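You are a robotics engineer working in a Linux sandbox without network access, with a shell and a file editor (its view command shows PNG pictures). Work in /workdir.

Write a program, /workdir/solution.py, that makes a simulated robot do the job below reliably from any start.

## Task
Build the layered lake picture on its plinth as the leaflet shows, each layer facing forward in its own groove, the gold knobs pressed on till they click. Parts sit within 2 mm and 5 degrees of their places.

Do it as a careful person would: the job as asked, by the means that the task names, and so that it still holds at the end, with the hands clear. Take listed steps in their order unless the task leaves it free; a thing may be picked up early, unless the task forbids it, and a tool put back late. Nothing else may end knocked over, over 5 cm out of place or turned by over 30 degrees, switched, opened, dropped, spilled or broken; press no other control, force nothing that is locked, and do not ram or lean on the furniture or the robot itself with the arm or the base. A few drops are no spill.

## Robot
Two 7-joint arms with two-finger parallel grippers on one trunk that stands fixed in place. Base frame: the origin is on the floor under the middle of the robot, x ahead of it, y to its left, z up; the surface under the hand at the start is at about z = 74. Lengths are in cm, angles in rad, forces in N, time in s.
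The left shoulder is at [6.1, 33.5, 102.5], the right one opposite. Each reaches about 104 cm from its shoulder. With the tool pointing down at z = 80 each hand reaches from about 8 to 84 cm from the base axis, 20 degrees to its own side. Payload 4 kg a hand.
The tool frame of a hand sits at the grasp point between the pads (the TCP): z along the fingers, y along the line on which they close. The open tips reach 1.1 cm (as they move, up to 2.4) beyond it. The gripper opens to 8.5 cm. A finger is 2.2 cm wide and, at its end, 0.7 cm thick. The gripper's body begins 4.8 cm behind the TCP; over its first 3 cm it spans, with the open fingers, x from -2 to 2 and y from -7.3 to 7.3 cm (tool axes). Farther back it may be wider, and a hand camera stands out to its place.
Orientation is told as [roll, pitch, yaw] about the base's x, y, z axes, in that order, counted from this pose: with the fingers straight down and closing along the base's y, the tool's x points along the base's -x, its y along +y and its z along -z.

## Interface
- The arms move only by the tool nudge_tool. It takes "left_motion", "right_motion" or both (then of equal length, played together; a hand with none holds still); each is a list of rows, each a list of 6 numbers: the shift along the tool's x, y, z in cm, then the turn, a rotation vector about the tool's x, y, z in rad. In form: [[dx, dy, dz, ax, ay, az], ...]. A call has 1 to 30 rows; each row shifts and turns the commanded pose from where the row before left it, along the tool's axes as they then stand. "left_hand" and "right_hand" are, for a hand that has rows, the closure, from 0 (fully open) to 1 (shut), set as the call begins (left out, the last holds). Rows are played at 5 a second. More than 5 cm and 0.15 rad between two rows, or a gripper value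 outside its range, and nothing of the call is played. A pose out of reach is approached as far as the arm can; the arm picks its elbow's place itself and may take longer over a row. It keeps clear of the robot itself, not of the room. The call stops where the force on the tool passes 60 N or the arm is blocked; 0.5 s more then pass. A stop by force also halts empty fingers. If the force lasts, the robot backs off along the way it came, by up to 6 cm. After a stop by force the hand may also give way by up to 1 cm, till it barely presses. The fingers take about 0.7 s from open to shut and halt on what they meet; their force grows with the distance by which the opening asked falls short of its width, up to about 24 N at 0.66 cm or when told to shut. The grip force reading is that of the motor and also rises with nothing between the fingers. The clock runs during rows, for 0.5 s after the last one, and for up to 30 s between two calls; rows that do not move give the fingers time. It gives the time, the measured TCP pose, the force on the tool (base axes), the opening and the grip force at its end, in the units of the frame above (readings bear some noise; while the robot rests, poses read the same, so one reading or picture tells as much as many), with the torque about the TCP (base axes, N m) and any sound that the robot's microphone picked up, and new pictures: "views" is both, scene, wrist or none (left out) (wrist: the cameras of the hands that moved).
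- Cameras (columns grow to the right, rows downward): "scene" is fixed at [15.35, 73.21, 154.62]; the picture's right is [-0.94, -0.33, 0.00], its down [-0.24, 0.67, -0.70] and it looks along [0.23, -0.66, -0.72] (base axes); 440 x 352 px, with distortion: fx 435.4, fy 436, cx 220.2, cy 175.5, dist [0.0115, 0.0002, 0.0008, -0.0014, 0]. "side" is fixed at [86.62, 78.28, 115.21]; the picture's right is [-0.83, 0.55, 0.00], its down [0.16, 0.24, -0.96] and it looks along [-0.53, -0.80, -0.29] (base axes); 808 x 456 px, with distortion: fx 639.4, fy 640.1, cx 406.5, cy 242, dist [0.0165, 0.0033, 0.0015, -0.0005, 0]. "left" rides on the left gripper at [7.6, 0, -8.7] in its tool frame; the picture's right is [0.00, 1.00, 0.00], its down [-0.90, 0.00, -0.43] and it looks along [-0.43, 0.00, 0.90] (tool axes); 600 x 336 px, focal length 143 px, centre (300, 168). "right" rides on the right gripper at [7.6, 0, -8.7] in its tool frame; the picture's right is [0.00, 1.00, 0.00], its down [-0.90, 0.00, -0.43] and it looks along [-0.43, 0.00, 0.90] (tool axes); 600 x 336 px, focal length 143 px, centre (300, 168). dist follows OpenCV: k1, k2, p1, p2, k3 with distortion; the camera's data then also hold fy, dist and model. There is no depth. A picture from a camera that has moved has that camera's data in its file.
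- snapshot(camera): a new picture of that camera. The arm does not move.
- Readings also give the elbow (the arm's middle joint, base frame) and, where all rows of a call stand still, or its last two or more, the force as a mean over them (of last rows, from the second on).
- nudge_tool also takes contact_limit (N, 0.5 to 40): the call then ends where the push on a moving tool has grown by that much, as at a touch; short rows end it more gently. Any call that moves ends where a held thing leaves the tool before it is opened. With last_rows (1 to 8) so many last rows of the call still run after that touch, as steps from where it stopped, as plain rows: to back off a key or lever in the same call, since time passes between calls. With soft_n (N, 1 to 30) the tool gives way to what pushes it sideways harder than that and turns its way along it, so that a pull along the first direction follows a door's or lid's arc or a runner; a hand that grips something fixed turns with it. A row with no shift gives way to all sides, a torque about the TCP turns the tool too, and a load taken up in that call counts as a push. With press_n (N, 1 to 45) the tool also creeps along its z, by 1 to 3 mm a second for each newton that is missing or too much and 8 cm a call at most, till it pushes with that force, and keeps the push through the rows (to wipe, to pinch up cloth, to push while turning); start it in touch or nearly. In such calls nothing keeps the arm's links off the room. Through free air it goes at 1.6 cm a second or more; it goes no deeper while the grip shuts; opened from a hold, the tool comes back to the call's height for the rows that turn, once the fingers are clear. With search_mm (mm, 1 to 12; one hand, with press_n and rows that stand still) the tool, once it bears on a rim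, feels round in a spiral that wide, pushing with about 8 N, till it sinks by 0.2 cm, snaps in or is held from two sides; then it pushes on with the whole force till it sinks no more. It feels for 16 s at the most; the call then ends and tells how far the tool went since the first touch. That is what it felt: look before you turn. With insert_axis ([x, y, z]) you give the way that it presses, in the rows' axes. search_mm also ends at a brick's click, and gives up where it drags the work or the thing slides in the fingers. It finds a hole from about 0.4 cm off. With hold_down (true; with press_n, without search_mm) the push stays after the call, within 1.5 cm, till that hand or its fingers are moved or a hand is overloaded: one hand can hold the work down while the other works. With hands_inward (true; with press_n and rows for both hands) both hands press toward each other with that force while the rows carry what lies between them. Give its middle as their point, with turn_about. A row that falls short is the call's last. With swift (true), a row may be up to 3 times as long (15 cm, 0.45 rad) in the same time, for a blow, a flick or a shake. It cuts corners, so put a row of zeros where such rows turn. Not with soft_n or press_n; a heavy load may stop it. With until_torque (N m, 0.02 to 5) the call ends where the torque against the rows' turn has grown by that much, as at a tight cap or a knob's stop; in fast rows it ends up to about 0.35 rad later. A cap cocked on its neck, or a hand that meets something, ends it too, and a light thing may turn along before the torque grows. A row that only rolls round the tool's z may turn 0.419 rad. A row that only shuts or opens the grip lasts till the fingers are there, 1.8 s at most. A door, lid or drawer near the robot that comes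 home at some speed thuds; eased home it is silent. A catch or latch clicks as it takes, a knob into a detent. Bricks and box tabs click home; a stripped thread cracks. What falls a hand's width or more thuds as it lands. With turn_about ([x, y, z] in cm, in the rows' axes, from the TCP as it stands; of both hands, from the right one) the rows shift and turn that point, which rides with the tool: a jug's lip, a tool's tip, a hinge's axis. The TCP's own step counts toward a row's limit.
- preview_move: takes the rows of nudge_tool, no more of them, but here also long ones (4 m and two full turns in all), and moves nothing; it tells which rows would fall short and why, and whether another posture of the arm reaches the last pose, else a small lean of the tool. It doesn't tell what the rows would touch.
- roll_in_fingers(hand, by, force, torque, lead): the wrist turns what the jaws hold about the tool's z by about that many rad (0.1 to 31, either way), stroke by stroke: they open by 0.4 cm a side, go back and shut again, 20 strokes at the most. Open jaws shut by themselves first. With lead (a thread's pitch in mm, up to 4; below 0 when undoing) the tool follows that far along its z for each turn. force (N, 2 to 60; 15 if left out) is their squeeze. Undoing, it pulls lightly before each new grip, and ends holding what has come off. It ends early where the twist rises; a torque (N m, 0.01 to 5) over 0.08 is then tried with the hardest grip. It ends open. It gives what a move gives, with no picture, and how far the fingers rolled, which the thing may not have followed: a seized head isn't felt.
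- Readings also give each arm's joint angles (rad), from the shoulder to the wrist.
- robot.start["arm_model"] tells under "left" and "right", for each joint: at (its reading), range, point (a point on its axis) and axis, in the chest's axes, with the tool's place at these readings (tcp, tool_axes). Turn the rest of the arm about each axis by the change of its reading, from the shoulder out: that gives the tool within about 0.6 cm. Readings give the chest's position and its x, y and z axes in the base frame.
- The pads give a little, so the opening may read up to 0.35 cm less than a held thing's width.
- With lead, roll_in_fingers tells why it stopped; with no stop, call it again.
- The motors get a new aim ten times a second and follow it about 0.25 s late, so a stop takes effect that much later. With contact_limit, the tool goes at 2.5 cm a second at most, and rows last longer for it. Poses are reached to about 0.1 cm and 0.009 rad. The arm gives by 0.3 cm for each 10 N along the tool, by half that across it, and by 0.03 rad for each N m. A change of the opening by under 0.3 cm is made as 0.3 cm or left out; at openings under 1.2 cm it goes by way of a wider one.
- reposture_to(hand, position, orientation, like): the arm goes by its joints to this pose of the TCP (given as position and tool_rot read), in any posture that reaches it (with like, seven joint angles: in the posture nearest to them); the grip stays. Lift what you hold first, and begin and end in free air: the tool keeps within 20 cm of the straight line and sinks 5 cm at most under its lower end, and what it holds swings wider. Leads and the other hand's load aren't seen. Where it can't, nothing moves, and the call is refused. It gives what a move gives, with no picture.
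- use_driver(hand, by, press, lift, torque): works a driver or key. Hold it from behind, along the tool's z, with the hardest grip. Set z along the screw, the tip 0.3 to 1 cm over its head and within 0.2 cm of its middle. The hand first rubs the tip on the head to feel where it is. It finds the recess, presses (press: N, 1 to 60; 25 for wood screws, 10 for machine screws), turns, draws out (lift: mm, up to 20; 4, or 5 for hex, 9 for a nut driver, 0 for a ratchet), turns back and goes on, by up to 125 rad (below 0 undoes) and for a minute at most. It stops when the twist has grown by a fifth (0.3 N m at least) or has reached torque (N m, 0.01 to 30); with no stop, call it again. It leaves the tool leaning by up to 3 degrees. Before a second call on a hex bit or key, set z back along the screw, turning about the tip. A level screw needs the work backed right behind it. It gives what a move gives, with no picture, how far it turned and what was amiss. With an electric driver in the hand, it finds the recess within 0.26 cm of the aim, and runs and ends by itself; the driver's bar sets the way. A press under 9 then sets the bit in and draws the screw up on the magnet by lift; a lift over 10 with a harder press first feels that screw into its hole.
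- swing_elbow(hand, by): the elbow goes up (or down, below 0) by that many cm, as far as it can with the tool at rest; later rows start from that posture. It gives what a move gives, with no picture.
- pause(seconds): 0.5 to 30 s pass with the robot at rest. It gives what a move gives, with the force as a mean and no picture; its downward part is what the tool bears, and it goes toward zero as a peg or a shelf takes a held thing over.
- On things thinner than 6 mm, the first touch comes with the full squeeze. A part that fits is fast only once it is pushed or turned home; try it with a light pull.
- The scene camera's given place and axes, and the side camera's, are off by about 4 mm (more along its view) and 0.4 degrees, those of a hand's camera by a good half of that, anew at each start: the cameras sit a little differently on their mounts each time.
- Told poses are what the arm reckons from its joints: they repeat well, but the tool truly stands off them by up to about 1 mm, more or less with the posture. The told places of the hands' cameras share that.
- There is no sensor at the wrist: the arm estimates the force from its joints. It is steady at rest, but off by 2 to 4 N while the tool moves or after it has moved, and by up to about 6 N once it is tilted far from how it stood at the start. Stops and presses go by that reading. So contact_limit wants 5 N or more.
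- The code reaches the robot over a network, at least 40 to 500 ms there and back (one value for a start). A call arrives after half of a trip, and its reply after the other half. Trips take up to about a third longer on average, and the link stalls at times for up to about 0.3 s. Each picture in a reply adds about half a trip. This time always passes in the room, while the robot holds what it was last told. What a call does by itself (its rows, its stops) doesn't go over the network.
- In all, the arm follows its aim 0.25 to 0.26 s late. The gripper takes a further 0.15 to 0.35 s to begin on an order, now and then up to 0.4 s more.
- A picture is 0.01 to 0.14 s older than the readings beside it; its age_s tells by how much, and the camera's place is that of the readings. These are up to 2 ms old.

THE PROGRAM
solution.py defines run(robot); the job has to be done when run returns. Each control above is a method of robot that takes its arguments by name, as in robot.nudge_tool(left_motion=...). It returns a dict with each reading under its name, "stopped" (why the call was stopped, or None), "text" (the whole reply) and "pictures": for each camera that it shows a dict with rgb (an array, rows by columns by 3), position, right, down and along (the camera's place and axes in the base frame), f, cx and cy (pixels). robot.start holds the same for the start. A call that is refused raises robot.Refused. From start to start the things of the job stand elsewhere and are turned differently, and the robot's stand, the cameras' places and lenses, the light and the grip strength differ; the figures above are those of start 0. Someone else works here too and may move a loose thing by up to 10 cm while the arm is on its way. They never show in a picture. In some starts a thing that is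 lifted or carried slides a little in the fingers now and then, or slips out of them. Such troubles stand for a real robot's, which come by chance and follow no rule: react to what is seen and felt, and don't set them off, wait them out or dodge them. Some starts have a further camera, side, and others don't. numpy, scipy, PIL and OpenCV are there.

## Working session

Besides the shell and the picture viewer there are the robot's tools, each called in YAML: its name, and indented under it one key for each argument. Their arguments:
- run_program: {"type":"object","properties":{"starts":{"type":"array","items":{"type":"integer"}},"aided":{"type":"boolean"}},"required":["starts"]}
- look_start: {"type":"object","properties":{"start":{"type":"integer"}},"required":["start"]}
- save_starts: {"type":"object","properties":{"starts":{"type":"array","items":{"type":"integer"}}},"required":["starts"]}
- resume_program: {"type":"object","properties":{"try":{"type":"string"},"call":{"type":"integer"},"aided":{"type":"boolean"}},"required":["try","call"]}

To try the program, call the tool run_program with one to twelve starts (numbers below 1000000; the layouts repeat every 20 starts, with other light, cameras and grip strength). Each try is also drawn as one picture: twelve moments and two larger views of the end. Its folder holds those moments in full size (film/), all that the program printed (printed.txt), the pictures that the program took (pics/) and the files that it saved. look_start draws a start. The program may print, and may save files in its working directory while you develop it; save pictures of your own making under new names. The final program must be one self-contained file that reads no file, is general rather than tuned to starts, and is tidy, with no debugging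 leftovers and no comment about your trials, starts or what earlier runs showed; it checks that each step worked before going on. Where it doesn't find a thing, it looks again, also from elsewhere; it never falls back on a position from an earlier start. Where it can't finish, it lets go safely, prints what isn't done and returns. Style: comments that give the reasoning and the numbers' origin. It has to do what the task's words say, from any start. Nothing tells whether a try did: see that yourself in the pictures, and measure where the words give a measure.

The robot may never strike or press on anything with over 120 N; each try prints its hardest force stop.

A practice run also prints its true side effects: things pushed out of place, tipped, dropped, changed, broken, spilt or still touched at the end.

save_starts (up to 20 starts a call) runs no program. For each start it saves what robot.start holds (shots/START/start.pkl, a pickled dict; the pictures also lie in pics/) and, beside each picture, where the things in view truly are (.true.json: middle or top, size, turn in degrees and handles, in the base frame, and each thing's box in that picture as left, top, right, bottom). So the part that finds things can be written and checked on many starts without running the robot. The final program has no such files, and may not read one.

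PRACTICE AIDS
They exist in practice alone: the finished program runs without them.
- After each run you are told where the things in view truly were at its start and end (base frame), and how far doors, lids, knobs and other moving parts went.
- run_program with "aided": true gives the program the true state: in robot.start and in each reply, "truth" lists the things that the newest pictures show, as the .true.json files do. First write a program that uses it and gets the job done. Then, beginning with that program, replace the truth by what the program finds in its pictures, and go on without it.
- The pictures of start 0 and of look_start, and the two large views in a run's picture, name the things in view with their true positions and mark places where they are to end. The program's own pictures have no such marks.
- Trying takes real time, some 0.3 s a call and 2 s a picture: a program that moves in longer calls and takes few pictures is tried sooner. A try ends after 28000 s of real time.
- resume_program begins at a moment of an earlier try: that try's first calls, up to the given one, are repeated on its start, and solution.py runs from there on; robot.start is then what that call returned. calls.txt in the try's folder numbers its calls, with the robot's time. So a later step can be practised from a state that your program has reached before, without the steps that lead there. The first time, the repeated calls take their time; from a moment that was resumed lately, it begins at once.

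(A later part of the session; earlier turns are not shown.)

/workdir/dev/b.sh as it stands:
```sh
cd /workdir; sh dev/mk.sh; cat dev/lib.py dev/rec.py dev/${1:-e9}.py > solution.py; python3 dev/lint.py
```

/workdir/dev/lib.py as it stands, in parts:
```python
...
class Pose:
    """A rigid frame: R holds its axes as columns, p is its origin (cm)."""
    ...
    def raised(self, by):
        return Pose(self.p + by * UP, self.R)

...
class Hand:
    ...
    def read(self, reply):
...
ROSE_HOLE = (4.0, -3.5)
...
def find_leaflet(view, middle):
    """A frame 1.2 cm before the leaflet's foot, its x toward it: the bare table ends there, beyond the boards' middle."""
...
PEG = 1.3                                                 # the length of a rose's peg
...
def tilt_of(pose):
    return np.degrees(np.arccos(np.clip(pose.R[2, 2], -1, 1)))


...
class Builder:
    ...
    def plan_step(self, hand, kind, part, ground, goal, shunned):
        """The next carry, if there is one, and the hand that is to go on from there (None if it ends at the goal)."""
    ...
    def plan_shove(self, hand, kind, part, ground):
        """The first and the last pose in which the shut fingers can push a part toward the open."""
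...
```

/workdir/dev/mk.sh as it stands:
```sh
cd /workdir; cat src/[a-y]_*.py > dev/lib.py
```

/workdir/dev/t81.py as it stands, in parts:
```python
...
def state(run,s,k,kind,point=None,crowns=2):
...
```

```bash
cd /workdir; cat dev/t81.py | cut -c1-240
```

```text
exec(open('/workdir/dev/vis.py').read())
def state(run,s,k,kind,point=None,crowns=2):
    L=load('runs/%s_start%d'%(run,s),k+1); b=scene(s,L,k)
    b.rack_pose=b.rack_board*flat(0,0,0,np.pi/2); b.right.chain.wall=b.board.p[1]-WALL
    b.crowns=[(Pose([g*SLOT[0],SLOT[1],PANEL[2]+PLATE[2]]),2.0) for g in (-1,1)][:crowns]
    side=L[k]['side']; hand=getattr(b,side); hand.q=L[k]['q']; hand.table=L[k]['v'].colours.base
    b.overview=[e['v'] for e in L if 'locate' in e['tag'] and 'look_down' in e['tag']][-1]
    views=[]
    for e in L[::-1]:
        if 'close_looks' not in e['tag']: break
        views.insert(0,e['v'])
    views=views[-3:]
    point=np.array(point); outl=[Outline(v,point,kind,hand.table) for v in views]; pose,cost,lead=pose_small(outl,kind,point)
    gap = LEVELS - lowest(pose, kind); gap = gap[np.abs(gap).argmin()]; pose = pose.raised(gap * (-0.2 < gap < 0.45))
    return b,hand,pose,Ground(views+[b.overview],pose(kind.solid*[1.25,1.25,1])),L
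def why(b,hand,kind,goal):
    boxes=b.obstacles(); out={}
    for lean in np.radians([0,15,22.5,30,37.5,45,-15,-22.5,-30,-37.5,-45]):
        grips=round_grips(kind,lean); grip=grips[len(grips)//3][1]; row=''
        for yaw in np.radians(np.arange(0,360,20)):
            tool=goal*flat(0,0,0,yaw)*grip
            ceiling=min(map(hand.chain.ceiling,[tool,b.lookout(hand,kind,tool)])); rise=ceiling-max(tool.p[2],TOP)
            d=[box.distance(tool(BODY)).min() for box in boxes]; f=max(clearance((goal*flat(0,0,0,yaw)*g)(finger_points(kind.width,kind.width+1.2)),boxes) for _,g in grips)
            row+='%3s'%('r' if rise<=5 else str(int(np.argmin(d))) if min(d)<0.7 else 's' if not self_clear(tool) else 'q' if hand.chain.posture(tool.raised(2),margin=.25) is None else 'f' if f<0.12 else '+')
        print(hand.side,'%4.0f'%np.degrees(lean),row)
if __name__=='__main__':
    b,hand,pose,ground,L=state('031',201,75,GreenRose,[40,-28.8,76.3])
    goal=(b.plinth*Pose([ROSE_HOLE[0],ROSE_HOLE[1],-PEG])).raised(.55); print(goal.p,b.leaflet_x)
    for h in (b.right,b.left): why(b,h,GreenRose,goal)
```

```bash
cd /workdir; cat > dev/t106.py <<'E'
exec(open('/workdir/dev/t81.py').read().split("if __name__")[0])
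for s,k,kind,pt,sign in ((446,126,GreenRose,[34.8,-25.5,75.3],1),(446,137,GreenRose,[60.9,1.3,77.7],1)):
    b,hand,pose,ground,L=state('037',s,k,kind,pt)
    b.left.table=b.right.table=hand.table; b.leaflet=find_leaflet(L[0]['v'],(b.board.p+b.rack_board.p)/2)
    goal=(b.plinth*Pose([sign*ROSE_HOLE[0],ROSE_HOLE[1],-PEG])).raised(.55)
    print(s,hand.side,pose([0,0,1.3]),'tilt',tilt_of(pose)); t=time.time()
    try:
        w,heir=b.plan_step(hand,kind,pose,ground,goal,[])
        if w: pick,put,grip=w; print('  way',heir and heir.side,put.p,'tilt put %.0f lean %.0f pick %.0f put %.0f'%(tilt_of(put),180-tilt_of(grip),180-tilt_of(pick*grip),180-tilt_of(put*grip)))
        else:
            a,c=b.plan_shove(hand,kind,pose,ground); print('  shove',a.p,c.p)
    except Trouble as e: print('  ',e)
    print('  %.1fs'%(time.time()-t))
E
timeout 500 python3 dev/t106.py
```

```text
446 right [ 34.8  -25.53  75.66] tilt 152.0
  way right [ 45.99 -24.59  75.12] tilt put 62 lean 112 pick 40 put 51
  24.9s
446 right [61.2   1.21 76.29] tilt 35.00000000000002
  shove [64.81  1.58 79.5 ] [57.36 -2.72 79.5 ]
  17.8s
```

```bash
cd /workdir; sh dev/b.sh
```

```text
never used: ['TRUTH', 'os', 'run', 'truth']
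unused in cue {'view'}
```

run_program:
  starts: [461,462,465,467,470,472,475,478,466,474,464,471]
  aided: true

```text
start 461: the program ran to its end; ended at 625 s after 347 calls; force stops 0; side effects: none; picture: runs/038_start461/film.png
truly, at the start (base frame, cm): picture plinth middle [55.5, 1.6, 75.2], turned 80.0 degrees; grooved frame side middle [61.5, -16.2, 81.5], turned -90.0 degrees; grooved frame side middle [61.5, -23.2, 81.5], turned -90.0 degrees; window mount middle [45.2, 28.4, 79.6], turned -92.0 degrees; reeds layer middle [52.8, 28.1, 79.6], turned -92.0 degrees; boat layer middle [60.4, 27.9, 79.6], turned -92.0 degrees; lake layer middle [41.4, 28.5, 79.6], turned -92.0 degrees; pines layer middle [64.2, 27.8, 79.6], turned -92.0 degrees; mountain layer middle [49.0, 28.2, 79.6], turned -92.0 degrees; sky layer middle [56.6, 28.0, 79.6], turned -92.0 degrees; open top plate middle [54.0, -31.3, 75.9], turned 0.0 degrees; pegged paper rose middle [46.0, -15.5, 76.1], turned -56.0 degrees; pegged paper rose middle [40.1, -28.7, 76.1], turned -170.0 degrees; gold knob middle [52.9, -11.4, 75.8], turned -52.0 degrees; gold knob middle [40.9, -20.1, 75.8], turned 16.0 degrees; picture layer board middle [52.8, 28.1, 75.0], turned -92.0 degrees
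truly, at the end (base frame, cm): picture plinth middle [55.4, 1.5, 75.2], turned 80.0 degrees; grooved frame side middle [55.3, 8.4, 81.5], turned -100.0 degrees; grooved frame side middle [52.9, -4.8, 81.5], turned 80.0 degrees; window mount middle [56.4, 1.4, 81.2], turned 80.0 degrees; reeds layer middle [55.7, 1.5, 81.2], turned 80.0 degrees; boat layer middle [54.9, 1.7, 81.2], turned 80.0 degrees; lake layer middle [54.1, 1.8, 81.2], turned 80.0 degrees; pines layer middle [53.3, 1.9, 81.2], turned 80.0 degrees; mountain layer middle [52.5, 2.1, 81.2], turned 80.0 degrees; sky layer middle [51.7, 2.2, 81.2], turned 80.0 degrees; open top plate middle [54.1, 1.7, 86.5], turned 79.0 degrees; pegged paper rose middle [58.2, -3.1, 76.4], turned -62.0 degrees; pegged paper rose middle [59.7, 4.8, 76.4], turned -123.0 degrees; gold knob middle [52.8, -5.1, 87.9], turned -26.0 degrees; gold knob middle [55.3, 8.6, 87.9], turned 40.0 degrees; cardboard base middle [55.2, -43.9, 74.5], turned 92.0 degrees
The lake picture is built.

start 462: the program ran to its end; ended at 1113 s after 557 calls; force stops 0; side effects: none; picture: runs/038_start462/film.png
truly, at the start (base frame, cm): picture plinth middle [39.2, 2.7, 75.2], turned 52.0 degrees; grooved frame side middle [51.5, -16.3, 81.5], turned -90.0 degrees; grooved frame side middle [51.5, -23.3, 81.5], turned -90.0 degrees; window mount middle [34.7, 27.9, 79.6], turned -88.0 degrees; reeds layer middle [42.3, 28.2, 79.6], turned -88.0 degrees; boat layer middle [49.9, 28.5, 79.6], turned -88.0 degrees; lake layer middle [30.9, 27.8, 79.6], turned -88.0 degrees; pines layer middle [53.7, 28.7, 79.6], turned -88.0 degrees; mountain layer middle [38.5, 28.1, 79.6], turned -88.0 degrees; sky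 layer middle [46.1, 28.4, 79.6], turned -88.0 degrees; open top plate middle [44.0, -31.3, 75.9], turned 0.0 degrees; pegged paper rose middle [32.3, -30.6, 76.1], turned 161.0 degrees; pegged paper rose middle [40.3, -16.8, 76.4], turned 44.0 degrees; gold knob middle [27.4, -25.5, 74.9], turned -102.0 degrees; gold knob middle [36.2, -9.6, 74.9], turned 178.0 degrees; picture layer board middle [42.3, 28.2, 75.0], turned -88.0 degrees
truly, at the end (base frame, cm): picture plinth middle [39.2, 2.7, 75.2], turned 53.0 degrees; grooved frame side middle [42.2, 8.9, 81.5], turned -127.0 degrees; grooved frame side middle [34.0, -1.8, 81.5], turned 53.0 degrees; window mount middle [40.1, 2.1, 81.2], turned 53.0 degrees; reeds layer middle [39.4, 2.6, 81.2], turned 53.0 degrees; boat layer middle [38.8, 3.1, 81.2], turned 53.0 degrees; lake layer middle [38.2, 3.5, 81.2], turned 53.0 degrees; pines layer middle [37.5, 4.1, 81.2], turned 53.0 degrees; mountain layer middle [36.8, 4.5, 81.2], turned 53.0 degrees; sky layer middle [36.2, 5.0, 81.2], turned 53.0 degrees; open top plate middle [38.1, 3.6, 86.6], turned 53.0 degrees; pegged paper rose middle [39.7, -2.6, 76.4], turned -142.0 degrees; pegged paper rose middle [44.4, 3.7, 76.4], turned -81.0 degrees; gold knob middle [42.4, 9.2, 87.9], turned 75.0 degrees; gold knob middle [33.9, -2.0, 87.9], turned -119.0 degrees; cardboard base middle [47.4, -43.3, 74.5], turned 88.0 degrees
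!! set_layer the part slipped out of the left hand
!! set_layer the fingers closed to 1.48 cm, not 1.15
!! set_rose the fingers closed to 1.76 cm, not 2.20
The lake picture is built.

start 465: the program ran to its end; ended at 654 s after 354 calls; force stops 0; side effects: none; picture: runs/038_start465/film.png
truly, at the start (base frame, cm): picture plinth middle [31.9, 0.8, 75.2], turned 104.0 degrees; grooved frame side middle [46.5, -16.2, 81.5], turned -90.0 degrees; grooved frame side middle [46.5, -23.2, 81.5], turned -90.0 degrees; window mount middle [30.7, 28.2, 79.6], turned -93.0 degrees; reeds layer middle [38.3, 27.7, 79.6], turned -93.0 degrees; boat layer middle [45.9, 27.3, 79.6], turned -93.0 degrees; lake layer middle [26.9, 28.4, 79.6], turned -93.0 degrees; pines layer middle [49.7, 27.1, 79.6], turned -93.0 degrees; mountain layer middle [34.5, 27.9, 79.6], turned -93.0 degrees; sky layer middle [42.1, 27.5, 79.6], turned -93.0 degrees; open top plate middle [39.0, -31.3, 75.9], turned 0.0 degrees; pegged paper rose middle [27.3, -31.0, 76.1], turned 117.0 degrees; pegged paper rose middle [31.4, -19.3, 76.1], turned -130.0 degrees; gold knob middle [40.3, -20.5, 75.8], turned -80.0 degrees; gold knob middle [49.0, -6.2, 75.0], turned 83.0 degrees; picture frame board middle [39.0, -23.5, 75.2], turned -90.0 degrees
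truly, at the end (base frame, cm): picture plinth middle [31.7, 0.7, 75.2], turned 104.0 degrees; grooved frame side middle [28.7, 6.8, 81.5], turned -76.0 degrees; grooved frame side middle [32.0, -6.2, 81.5], turned 104.0 degrees; window mount middle [32.6, 0.9, 81.2], turned 104.0 degrees; reeds layer middle [31.9, 0.8, 81.2], turned 104.0 degrees; boat layer middle [31.1, 0.6, 81.2], turned 104.0 degrees; lake layer middle [30.4, 0.4, 81.2], turned 104.0 degrees; pines layer middle [29.5, 0.2, 81.2], turned 104.0 degrees; mountain layer middle [28.8, 0.0, 81.2], turned 104.0 degrees; sky layer middle [28.0, -0.2, 81.2], turned 104.0 degrees; open top plate middle [30.3, 0.3, 86.5], turned 104.0 degrees; pegged paper rose middle [36.2, -2.3, 76.4], turned -150.0 degrees; pegged paper rose middle [34.1, 5.4, 76.4], turned -82.0 degrees; gold knob middle [32.0, -6.4, 87.9], turned -48.0 degrees; gold knob middle [28.6, 7.1, 87.9], turned 115.0 degrees; cardboard base middle [41.4, -43.9, 74.5], turned 90.0 degrees
The lake picture is built.

start 467: the program ran to its end; ended at 645 s after 389 calls; force stops 0; side effects: none; picture: runs/038_start467/film.png
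truly, at the start (base frame, cm): picture plinth middle [42.9, -12.8, 75.2], turned 57.0 degrees; grooved frame side middle [51.9, -31.2, 81.5], turned -89.0 degrees; grooved frame side middle [52.0, -38.2, 81.5], turned -89.0 degrees; window mount middle [36.4, 13.5, 79.6], turned -90.0 degrees; reeds layer middle [44.0, 13.5, 79.6], turned -90.0 degrees; boat layer middle [51.6, 13.5, 79.6], turned -90.0 degrees; lake layer middle [32.6, 13.5, 79.6], turned -90.0 degrees; pines layer middle [55.4, 13.5, 79.6], turned -90.0 degrees; mountain layer middle [40.2, 13.5, 79.6], turned -90.0 degrees; sky layer middle [47.8, 13.5, 79.6], turned -90.0 degrees; open top plate middle [44.7, -46.4, 75.9], turned 1.0 degrees; pegged paper rose middle [35.3, -36.0, 76.1], turned -10.0 degrees; pegged paper rose middle [59.0, -21.7, 75.3], turned 18.0 degrees; gold knob middle [32.6, -44.8, 75.8], turned 143.0 degrees; gold knob middle [45.6, -26.6, 75.8], turned 178.0 degrees; picture layer board middle [44.0, 13.5, 75.0], turned -90.0 degrees
truly, at the end (base frame, cm): picture plinth middle [42.9, -12.7, 75.2], turned 56.0 degrees; grooved frame side middle [45.4, -6.4, 81.5], turned -123.0 degrees; grooved frame side middle [38.0, -17.6, 81.5], turned 56.0 degrees; window mount middle [43.8, -13.3, 81.2], turned 57.0 degrees; reeds layer middle [43.1, -12.8, 81.2], turned 57.0 degrees; boat layer middle [42.4, -12.4, 81.2], turned 57.0 degrees; lake layer middle [41.8, -12.0, 81.2], turned 57.0 degrees; pines layer middle [41.1, -11.5, 81.2], turned 56.0 degrees; mountain layer middle [40.4, -11.1, 81.2], turned 57.0 degrees; sky layer middle [39.8, -10.6, 81.2], turned 56.0 degrees; open top plate middle [41.7, -12.0, 86.5], turned 56.0 degrees; pegged paper rose middle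 [43.6, -18.0, 76.4], turned 41.0 degrees; pegged paper rose middle [48.1, -11.4, 76.4], turned 160.0 degrees; gold knob middle [45.5, -6.2, 87.9], turned -162.0 degrees; gold knob middle [37.9, -17.8, 87.9], turned -161.0 degrees; cardboard base middle [43.5, -59.5, 74.5], turned 93.0 degrees
The lake picture is built.

start 470: the program ran to its end; ended at 688 s after 396 calls; force stops 0; side effects: none; picture: runs/038_start470/film.png
truly, at the start (base frame, cm): picture plinth middle [35.7, -5.6, 75.2], turned 179.0 degrees; grooved frame side middle [46.5, -21.3, 81.5], turned -90.0 degrees; grooved frame side middle [46.5, -28.3, 81.5], turned -90.0 degrees; window mount middle [30.4, 19.9, 79.6], turned -92.0 degrees; reeds layer middle [38.0, 19.6, 79.6], turned -92.0 degrees; boat layer middle [45.6, 19.3, 79.6], turned -92.0 degrees; lake layer middle [26.6, 20.1, 79.6], turned -92.0 degrees; pines layer middle [49.4, 19.1, 79.6], turned -92.0 degrees; mountain layer middle [34.2, 19.8, 79.6], turned -92.0 degrees; sky layer middle [41.8, 19.4, 79.6], turned -92.0 degrees; open top plate middle [39.0, -36.3, 75.9], turned 0.0 degrees; pegged paper rose middle [36.7, -18.5, 75.6], turned -39.0 degrees; pegged paper rose middle [29.5, -22.9, 76.1], turned -134.0 degrees; gold knob middle [26.9, -31.1, 75.8], turned -34.0 degrees; gold knob middle [40.5, -16.1, 75.8], turned 152.0 degrees; lake picture leaflet middle [69.6, -5.3, 87.3], turned -95.0 degrees
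truly, at the end (base frame, cm): picture plinth middle [35.5, -5.7, 75.2], turned 179.0 degrees; grooved frame side middle [28.8, -7.0, 81.5], turned -1.0 degrees; grooved frame side middle [42.2, -7.2, 81.5], turned 179.0 degrees; window mount middle [35.6, -4.7, 81.2], turned 179.0 degrees; reeds layer middle [35.5, -5.4, 81.2], turned 179.0 degrees; boat layer middle [35.6, -6.3, 81.2], turned 179.0 degrees; lake layer middle [35.6, -7.1, 81.2], turned 179.0 degrees; pines layer middle [35.5, -7.9, 81.2], turned 179.0 degrees; mountain layer middle [35.5, -8.7, 81.2], turned 179.0 degrees; sky layer middle [35.5, -9.5, 81.2], turned 179.0 degrees; open top plate middle [35.5, -7.1, 86.5], turned -1.0 degrees; pegged paper rose middle [39.5, -2.2, 76.4], turned 164.0 degrees; pegged paper rose middle [31.6, -2.0, 76.4], turned 25.0 degrees; gold knob middle [28.6, -7.0, 87.9], turned 20.0 degrees; gold knob middle [42.5, -7.2, 87.9], turned 167.0 degrees; cardboard base middle [36.2, -49.2, 74.5], turned 92.0 degrees
!! set_rose out of the right hand's reach
The lake picture is built.

start 472: the program ran to its end; ended at 647 s after 365 calls; force stops 0; side effects: none; picture: runs/038_start472/film.png
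truly, at the start (base frame, cm): picture plinth middle [45.9, 1.4, 75.2], turned 180.0 degrees; grooved frame side middle [51.5, -16.2, 81.5], turned -90.0 degrees; grooved frame side middle [51.5, -23.2, 81.5], turned -90.0 degrees; window mount middle [37.5, 27.1, 79.6], turned -81.0 degrees; reeds layer middle [45.0, 28.2, 79.6], turned -81.0 degrees; boat layer middle [52.5, 29.4, 79.6], turned -81.0 degrees; lake layer middle [33.7, 26.5, 79.6], turned -81.0 degrees; pines layer middle [56.3, 29.9, 79.6], turned -81.0 degrees; mountain layer middle [41.2, 27.7, 79.6], turned -81.0 degrees; sky layer middle [48.7, 28.8, 79.6], turned -81.0 degrees; open top plate middle [44.0, -31.3, 75.9], turned 0.0 degrees; pegged paper rose middle [29.3, -21.7, 75.3], turned -107.0 degrees; pegged paper rose middle [32.2, -28.1, 76.1], turned 135.0 degrees; gold knob middle [33.9, -21.3, 75.8], turned -101.0 degrees; gold knob middle [48.5, -8.6, 75.0], turned -104.0 degrees; picture layer board middle [45.0, 28.2, 75.0], turned -81.0 degrees
truly, at the end (base frame, cm): picture plinth middle [45.9, 1.4, 75.2], turned 180.0 degrees; grooved frame side middle [52.6, 0.0, 81.5], turned 180.0 degrees; grooved frame side middle [39.2, 0.0, 81.5], turned 0.0 degrees; window mount middle [45.9, 2.4, 81.2], turned -180.0 degrees; reeds layer middle [45.9, 1.6, 81.2], turned -180.0 degrees; boat layer middle [45.9, 0.8, 81.2], turned -180.0 degrees; lake layer middle [45.9, 0.0, 81.2], turned -180.0 degrees; pines layer middle [45.9, -0.8, 81.2], turned -180.0 degrees; mountain layer middle [45.9, -1.6, 81.2], turned 180.0 degrees; sky layer middle [45.9, -2.4, 81.2], turned -180.0 degrees; open top plate middle [45.9, 0.0, 86.5], turned 0.0 degrees; pegged paper rose middle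 [49.9, 4.9, 76.4], turned -131.0 degrees; pegged paper rose middle [41.9, 5.0, 76.4], turned 112.0 degrees; gold knob middle [38.9, 0.0, 87.9], turned -82.0 degrees; gold knob middle [52.9, 0.0, 87.9], turned -85.0 degrees; cardboard base middle [43.4, -43.9, 74.5], turned 91.0 degrees
The lake picture is built.

start 475: the program ran to its end; ended at 698 s after 401 calls; force stops 0; side effects: none; picture: runs/038_start475/film.png
truly, at the start (base frame, cm): picture plinth middle [38.6, 9.6, 75.2], turned 9.0 degrees; grooved frame side middle [46.5, -11.3, 81.5], turned -90.0 degrees; grooved frame side middle [46.5, -18.3, 81.5], turned -90.0 degrees; window mount middle [30.8, 32.2, 79.6], turned -94.0 degrees; reeds layer middle [38.4, 31.7, 79.6], turned -94.0 degrees; boat layer middle [46.0, 31.1, 79.6], turned -94.0 degrees; lake layer middle [27.0, 32.5, 79.6], turned -94.0 degrees; pines layer middle [49.8, 30.9, 79.6], turned -94.0 degrees; mountain layer middle [34.6, 32.0, 79.6], turned -94.0 degrees; sky layer middle [42.2, 31.4, 79.6], turned -94.0 degrees; open top plate middle [39.0, -26.3, 75.9], turned 0.0 degrees; pegged paper rose middle [38.9, -4.8, 74.8], turned -22.0 degrees; pegged paper rose middle [47.1, -1.3, 75.3], turned -146.0 degrees; gold knob middle [22.6, -10.1, 74.9], turned 88.0 degrees; gold knob middle [28.5, -8.1, 75.8], turned -158.0 degrees; lake picture leaflet middle [68.5, 0.3, 87.3], turned -85.0 degrees
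truly, at the end (base frame, cm): picture plinth middle [38.6, 9.2, 75.2], turned 9.0 degrees; grooved frame side middle [45.0, 11.7, 81.5], turned -171.0 degrees; grooved frame side middle [31.8, 9.6, 81.5], turned 9.0 degrees; window mount middle [38.9, 8.3, 81.2], turned 9.0 degrees; reeds layer middle [38.7, 9.1, 81.2], turned 9.0 degrees; boat layer middle [38.6, 9.8, 81.2], turned 9.0 degrees; lake layer middle [38.5, 10.6, 81.2], turned 9.0 degrees; pines layer middle [38.4, 11.4, 81.2], turned 9.0 degrees; mountain layer middle [38.2, 12.2, 81.2], turned 9.0 degrees; sky layer middle [38.1, 13.0, 81.2], turned 9.0 degrees; open top plate middle [38.4, 10.6, 86.5], turned 9.0 degrees; pegged paper rose middle [35.2, 5.0, 76.4], turned -37.0 degrees; pegged paper rose middle [43.1, 6.3, 76.4], turned -120.0 degrees; gold knob middle [45.3, 11.7, 87.9], turned 72.0 degrees; gold knob middle [31.5, 9.6, 87.9], turned -147.0 degrees; cardboard base middle [39.3, -39.4, 74.5], turned 92.0 degrees
The lake picture is built.

start 478: the program ran to its end; ended at 862 s after 398 calls; force stops 0; side effects: none; picture: runs/038_start478/film.png
truly, at the start (base frame, cm): picture plinth middle [48.6, -1.0, 75.2], turned 13.0 degrees; grooved frame side middle [56.5, -21.3, 81.5], turned -90.0 degrees; grooved frame side middle [56.5, -28.3, 81.5], turned -90.0 degrees; window mount middle [41.9, 21.4, 79.6], turned -86.0 degrees; reeds layer middle [49.5, 21.9, 79.6], turned -86.0 degrees; boat layer middle [57.0, 22.4, 79.6], turned -86.0 degrees; lake layer middle [38.1, 21.1, 79.6], turned -86.0 degrees; pines layer middle [60.8, 22.6, 79.6], turned -86.0 degrees; mountain layer middle [45.7, 21.6, 79.6], turned -86.0 degrees; sky layer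 middle [53.2, 22.1, 79.6], turned -86.0 degrees; open top plate middle [49.0, -36.3, 75.9], turned 0.0 degrees; pegged paper rose middle [47.2, -12.1, 75.3], turned -15.0 degrees; pegged paper rose middle [35.8, -35.2, 76.1], turned 10.0 degrees; gold knob middle [34.1, -26.8, 75.0], turned -112.0 degrees; gold knob middle [48.4, -27.7, 75.8], turned 93.0 degrees; picture frame board middle [49.0, -28.5, 75.2], turned -90.0 degrees
truly, at the end (base frame, cm): picture plinth middle [48.7, -1.0, 75.2], turned 13.0 degrees; grooved frame side middle [54.9, 1.9, 81.5], turned -167.0 degrees; grooved frame side middle [41.8, -1.1, 81.5], turned 13.0 degrees; window mount middle [49.0, -2.0, 81.2], turned 13.0 degrees; reeds layer middle [48.8, -1.2, 81.2], turned 13.0 degrees; boat layer middle [48.6, -0.4, 81.2], turned 13.0 degrees; lake layer middle [48.4, 0.4, 81.2], turned 13.0 degrees; pines layer middle [48.2, 1.2, 81.2], turned 13.0 degrees; mountain layer middle [48.0, 2.0, 81.2], turned 13.0 degrees; sky layer middle [47.8, 2.8, 81.2], turned 13.0 degrees; open top plate middle [48.3, 0.4, 86.5], turned 13.0 degrees; pegged paper rose middle [45.6, -5.3, 76.4], turned 178.0 degrees; pegged paper rose middle [53.4, -3.5, 76.4], turned 39.0 degrees; gold knob middle [55.1, 2.0, 87.9], turned -80.0 degrees; gold knob middle [41.6, -1.2, 87.9], turned 125.0 degrees; cardboard base middle [48.8, -48.3, 74.5], turned 92.0 degrees
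!! set_rose the right hand fell short of its aim
!! set_rose the pink rose is easier for the other hand
The lake picture is built.

start 466: the program ran to its end; ended at 892 s after 488 calls; force stops 0; side effects: none; picture: runs/038_start466/film.png
truly, at the start (base frame, cm): picture plinth middle [55.6, 3.3, 75.2], turned 14.0 degrees; grooved frame side middle [60.3, -16.6, 81.5], turned -91.0 degrees; grooved frame side middle [60.1, -23.6, 81.5], turned -91.0 degrees; window mount middle [44.2, 26.6, 79.6], turned -93.0 degrees; reeds layer middle [51.8, 26.3, 79.6], turned -93.0 degrees; boat layer middle [59.4, 25.9, 79.6], turned -93.0 degrees; lake layer middle [40.4, 26.8, 79.6], turned -93.0 degrees; pines layer middle [63.2, 25.7, 79.6], turned -93.0 degrees; mountain layer middle [48.0, 26.4, 79.6], turned -93.0 degrees; sky layer middle [55.6, 26.1, 79.6], turned -93.0 degrees; open top plate middle [52.4, -31.4, 75.9], turned -1.0 degrees; pegged paper rose middle [49.5, -9.8, 74.8], turned 55.0 degrees; pegged paper rose middle [39.1, -25.8, 76.1], turned 37.0 degrees; gold knob middle [56.9, -9.7, 74.9], turned 174.0 degrees; gold knob middle [44.3, -9.8, 74.9], turned -2.0 degrees; picture layer board middle [51.8, 26.3, 75.0], turned -93.0 degrees
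truly, at the end (base frame, cm): picture plinth middle [55.7, 3.3, 75.2], turned 14.0 degrees; grooved frame side middle [61.8, 6.3, 81.5], turned -166.0 degrees; grooved frame side middle [48.9, 3.0, 81.5], turned 15.0 degrees; window mount middle [56.0, 2.3, 81.2], turned 14.0 degrees; reeds layer middle [55.8, 3.1, 81.2], turned 14.0 degrees; boat layer middle [55.6, 3.8, 81.2], turned 14.0 degrees; lake layer middle [55.4, 4.6, 81.2], turned 14.0 degrees; pines layer middle [55.2, 5.4, 81.2], turned 14.0 degrees; mountain layer middle [55.0, 6.2, 81.2], turned 14.0 degrees; sky layer middle [54.8, 7.0, 81.2], turned 14.0 degrees; open top plate middle [55.4, 4.6, 86.5], turned 15.0 degrees; pegged paper rose middle [52.7, -1.2, 76.4], turned 62.0 degrees; pegged paper rose middle [60.4, 0.8, 76.4], turned 55.0 degrees; gold knob middle [48.6, 2.9, 87.9], turned -72.0 degrees; gold knob middle [62.1, 6.4, 87.9], turned 59.0 degrees; cardboard base middle [52.7, -44.3, 74.5], turned 88.0 degrees
!! set_layer the part slipped out of the left hand
The lake picture is built.

start 474: the program ran to its end; ended at 581 s after 348 calls; force stops 0; side effects: none; picture: runs/038_start474/film.png
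truly, at the start (base frame, cm): picture plinth middle [50.0, 1.8, 75.2], turned 177.0 degrees; grooved frame side middle [61.5, -16.2, 81.5], turned -90.0 degrees; grooved frame side middle [61.5, -23.2, 81.5], turned -90.0 degrees; window mount middle [46.4, 27.3, 79.6], turned -82.0 degrees; reeds layer middle [53.9, 28.3, 79.6], turned -82.0 degrees; boat layer middle [61.4, 29.3, 79.6], turned -82.0 degrees; lake layer middle [42.6, 26.8, 79.6], turned -82.0 degrees; pines layer middle [65.2, 29.8, 79.6], turned -82.0 degrees; mountain layer middle [50.1, 27.8, 79.6], turned -82.0 degrees; sky layer middle [57.7, 28.8, 79.6], turned -82.0 degrees; open top plate middle [54.0, -31.3, 75.9], turned 0.0 degrees; pegged paper rose middle [52.9, -10.3, 75.3], turned 143.0 degrees; pegged paper rose middle [41.3, -27.0, 76.1], turned 56.0 degrees; gold knob middle [41.8, -10.0, 75.0], turned -159.0 degrees; gold knob middle [54.9, -21.0, 75.8], turned 40.0 degrees; picture frame board middle [54.0, -23.5, 75.2], turned -90.0 degrees
truly, at the end (base frame, cm): picture plinth middle [49.4, 1.9, 75.2], turned 174.0 degrees; grooved frame side middle [42.6, 1.2, 81.5], turned -6.0 degrees; grooved frame side middle [56.0, -0.2, 81.5], turned 174.0 degrees; window mount middle [49.6, 2.9, 81.2], turned 174.0 degrees; reeds layer middle [49.5, 2.1, 81.2], turned 174.0 degrees; boat layer middle [49.4, 1.3, 81.2], turned 174.0 degrees; lake layer middle [49.4, 0.5, 81.2], turned 174.0 degrees; pines layer middle [49.3, -0.3, 81.2], turned 174.0 degrees; mountain layer middle [49.2, -1.1, 81.2], turned 174.0 degrees; sky layer middle [49.1, -1.9, 81.2], turned 174.0 degrees; open top plate middle [49.2, 0.5, 86.5], turned -6.0 degrees; pegged paper rose middle [53.8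, 5.0, 76.4], turned -82.0 degrees; pegged paper rose middle [45.8, 6.0, 76.4], turned 72.0 degrees; gold knob middle [56.2, -0.2, 87.9], turned -165.0 degrees; gold knob middle [42.4, 1.3, 87.9], turned 72.0 degrees; cardboard base middle [51.4, -44.4, 74.5], turned 95.0 degrees
The lake picture is built.

start 464: the program ran to its end; ended at 620 s after 340 calls; force stops 0; side effects: none; picture: runs/038_start464/film.png
truly, at the start (base frame, cm): picture plinth middle [42.7, -3.2, 75.2], turned 119.0 degrees; grooved frame side middle [46.5, -22.0, 81.5], turned -91.0 degrees; grooved frame side middle [46.4, -29.0, 81.5], turned -91.0 degrees; window mount middle [31.4, 23.5, 79.6], turned -90.0 degrees; reeds layer middle [39.0, 23.5, 79.6], turned -90.0 degrees; boat layer middle [46.6, 23.5, 79.6], turned -90.0 degrees; lake layer middle [27.6, 23.5, 79.6], turned -90.0 degrees; pines layer middle [50.4, 23.5, 79.6], turned -90.0 degrees; mountain layer middle [35.2, 23.5, 79.6], turned -90.0 degrees; sky layer middle [42.8, 23.5, 79.6], turned -90.0 degrees; open top plate middle [38.8, -36.9, 75.9], turned -1.0 degrees; pegged paper rose middle [30.1, -19.9, 76.4], turned -35.0 degrees; pegged paper rose middle [40.1, -23.4, 76.1], turned 178.0 degrees; gold knob middle [26.5, -30.8, 75.8], turned 90.0 degrees; gold knob middle [29.0, -10.8, 75.0], turned 160.0 degrees; lake picture leaflet middle [67.5, -10.8, 87.3], turned -82.0 degrees
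truly, at the end (base frame, cm): picture plinth middle [42.6, -3.2, 75.2], turned 119.0 degrees; grooved frame side middle [38.1, 2.0, 81.5], turned -61.0 degrees; grooved frame side middle [44.7, -9.7, 81.5], turned 119.0 degrees; window mount middle [43.5, -2.7, 81.2], turned 119.0 degrees; reeds layer middle [42.8, -3.1, 81.2], turned 119.0 degrees; boat layer middle [42.1, -3.5, 81.2], turned 119.0 degrees; lake layer middle [41.4, -3.9, 81.2], turned 119.0 degrees; pines layer middle [40.7, -4.2, 81.2], turned 119.0 degrees; mountain layer middle [40.0, -4.7, 81.2], turned 119.0 degrees; sky layer middle [39.3, -5.1, 81.2], turned 119.0 degrees; open top plate middle [41.5, -3.8, 86.5], turned 119.0 degrees; pegged paper rose middle [47.7, -4.9, 76.4], turned -75.0 degrees; pegged paper rose middle [43.8, 2.1, 76.4], turned -136.0 degrees; gold knob middle [38.0, 2.2, 87.9], turned 120.0 degrees; gold knob middle [44.8, -9.9, 87.9], turned 152.0 degrees; cardboard base middle [38.4, -49.3, 74.5], turned 91.0 degrees
The lake picture is built.

start 471: the program ran to its end; ended at 605 s after 346 calls; force stops 0; side effects: none; picture: runs/038_start471/film.png
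truly, at the start (base frame, cm): picture plinth middle [37.0, -11.4, 75.2], turned 6.0 degrees; grooved frame side middle [46.7, -32.1, 81.5], turned -92.0 degrees; grooved frame side middle [46.5, -39.0, 81.5], turned -92.0 degrees; window mount middle [30.3, 12.7, 79.6], turned -99.0 degrees; reeds layer middle [37.9, 11.5, 79.6], turned -99.0 degrees; boat layer middle [45.4, 10.4, 79.6], turned -99.0 degrees; lake layer middle [26.6, 13.3, 79.6], turned -99.0 degrees; pines layer middle [49.1, 9.8, 79.6], turned -99.0 degrees; mountain layer middle [34.1, 12.1, 79.6], turned -99.0 degrees; sky layer middle [41.6, 11.0, 79.6], turned -99.0 degrees; open top plate middle [38.7, -46.8, 75.9], turned -2.0 degrees; pegged paper rose middle [33.3, -40.0, 76.1], turned 63.0 degrees; pegged paper rose middle [26.9, -43.5, 76.1], turned -1.0 degrees; gold knob middle [39.9, -24.2, 75.0], turned -47.0 degrees; gold knob middle [26.1, -32.2, 75.8], turned 148.0 degrees; picture frame board middle [39.0, -39.0, 75.2], turned -92.0 degrees
truly, at the end (base frame, cm): picture plinth middle [36.8, -11.0, 75.2], turned 6.0 degrees; grooved frame side middle [43.3, -8.9, 81.5], turned -174.0 degrees; grooved frame side middle [30.0, -10.3, 81.5], turned 6.0 degrees; window mount middle [37.0, -11.9, 81.2], turned 6.0 degrees; reeds layer middle [36.9, -11.2, 81.2], turned 6.0 degrees; boat layer middle [36.8, -10.3, 81.2], turned 6.0 degrees; lake layer middle [36.7, -9.5, 81.2], turned 6.0 degrees; pines layer middle [36.6, -8.7, 81.2], turned 6.0 degrees; mountain layer middle [36.5, -8.0, 81.2], turned 6.0 degrees; sky layer middle [36.5, -7.2, 81.2], turned 6.0 degrees; open top plate middle [36.6, -9.6, 86.5], turned 7.0 degrees; pegged paper rose middle [33.2, -14.9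, 76.4], turned 80.0 degrees; pegged paper rose middle [41.1, -14.1, 76.4], turned 20.0 degrees; gold knob middle [29.7, -10.3, 87.9], turned -24.0 degrees; gold knob middle [43.6, -8.8, 87.9], turned 161.0 degrees; cardboard base middle [39.0, -59.0, 74.5], turned 90.0 degrees
The lake picture is built.
```

```bash
cd /workdir; ls; ls dev | head -150 | tr '\n' ' '; wc -l src/*; cat dev/fin.py
```

```text
__pycache__
bak
dev
pics
runs
shots
solution.py
src
start0
v
b.sh base.py doc.txt drops.pkl drops2.pkl e1.py e10.py e11.py e12.py e13.py e14.py e15.py e16.py e17.py e18.py e19.py e2.py e3.py e4.py e5.py e6.py e7.py e8.py e9.py ed.py fall.py fin.py final.py kin.py lay.py layouts.pkl lib.py lint.py mk.sh mont.py n.sh rec.py rect.py res.py sides.pkl slides.py small.pkl small2.pkl t1.py t10.py t100.py t101.py t102.py t103.py t104.py t105.py t106.py t11.py t12.py t13.py t14.py t15.py t16.py t17.py t18.py t19.py t2.py t20.py t21.py t22.py t23.py t24.py t25.py t26.py t27.py t28.py t29.py t3.py t30.py t31.py t32.py t33.py t34.py t35.py t36.py t37.py t38.py t39.py t4.py t40.py t41.py t42.py t43.py t44.py t45.py t46.py t47.py t48.py t49.py t5.py t50.py t51.py t52.py t53.py t54.py t6.py t60.py t61.py t62.py t63.py t64.py t65.py t66.py t67.py t7.py t70.py t71.py t72.py t73.py t74.py t75.py t76.py t77.py t78.py t79.py t8.py t80.py t81.py t82.py t83.py t84.py t85.py t86.py t87.py t88.py t9.py t90.py t91.py t92.py t93.py t94.py t95.py t96.py t97.py t98.py t99.py vis.py which.txt     96 src/a_head.py
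   327 src/b_arm.py
   215 src/c_view.py
   152 src/d_models.py
   200 src/e_plan.py
   286 src/f_small.py
   260 src/g_fallen.py
   526 src/m_builder.py
   183 src/n_rescue.py
   445 src/o_small.py
  2690 total
import re,glob,ast
src=''.join(open(f).read() for f in sorted(glob.glob('/workdir/src/*.py')))
out=[]
for l in src.split('\n'):
    s=l.strip()
    if s.startswith('note(') or s.startswith('print("!!"') or s=='self.active.look()': continue
    out.append(l)
text=open('/workdir/dev/doc.txt').read()+'\n'.join(out).rstrip('\n')+'\n\n\ndef run(robot):\n    Builder(robot).build()\n'
ast.parse(text)
assert 'note(' not in text and 'traceback' not in text and '.index,' not in text
open('/workdir/dev/final.py','w').write(text)
long=[(i+1,len(l)) for i,l in enumerate(text.split('\n')) if len(l)>125]
print(len(text.split('\n')),'lines; long:',long)
```

```bash
cd /workdir; for s in 462 466 470 478; do echo "== $s"; grep -n "!!" runs/038_start$s/printed.txt | cut -c1-200; done; cat dev/n.sh; cat dev/b.sh
```

```text
== 462
1:!! set_layer the part slipped out of the left hand
2:!! set_layer the fingers closed to 1.48 cm, not 1.15
3:!! set_rose the fingers closed to 1.76 cm, not 2.20
== 466
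1:!! set_layer the part slipped out of the left hand
== 470
1:!! set_rose out of the right hand's reach
== 478
1:!! set_rose the right hand fell short of its aim
2:!! set_rose the pink rose is easier for the other hand
# n.sh run pattern [lines]: notes from the first match on
sed -n "/$2/,\$p" /workdir/runs/$1/notes.txt | grep -v "as much as was asked *$" | grep -v "^  miss" | cut -c1-${4:-190} | head -${3:-60}
cd /workdir; sh dev/mk.sh; cat dev/lib.py dev/rec.py dev/${1:-e9}.py > solution.py; python3 dev/lint.py
```

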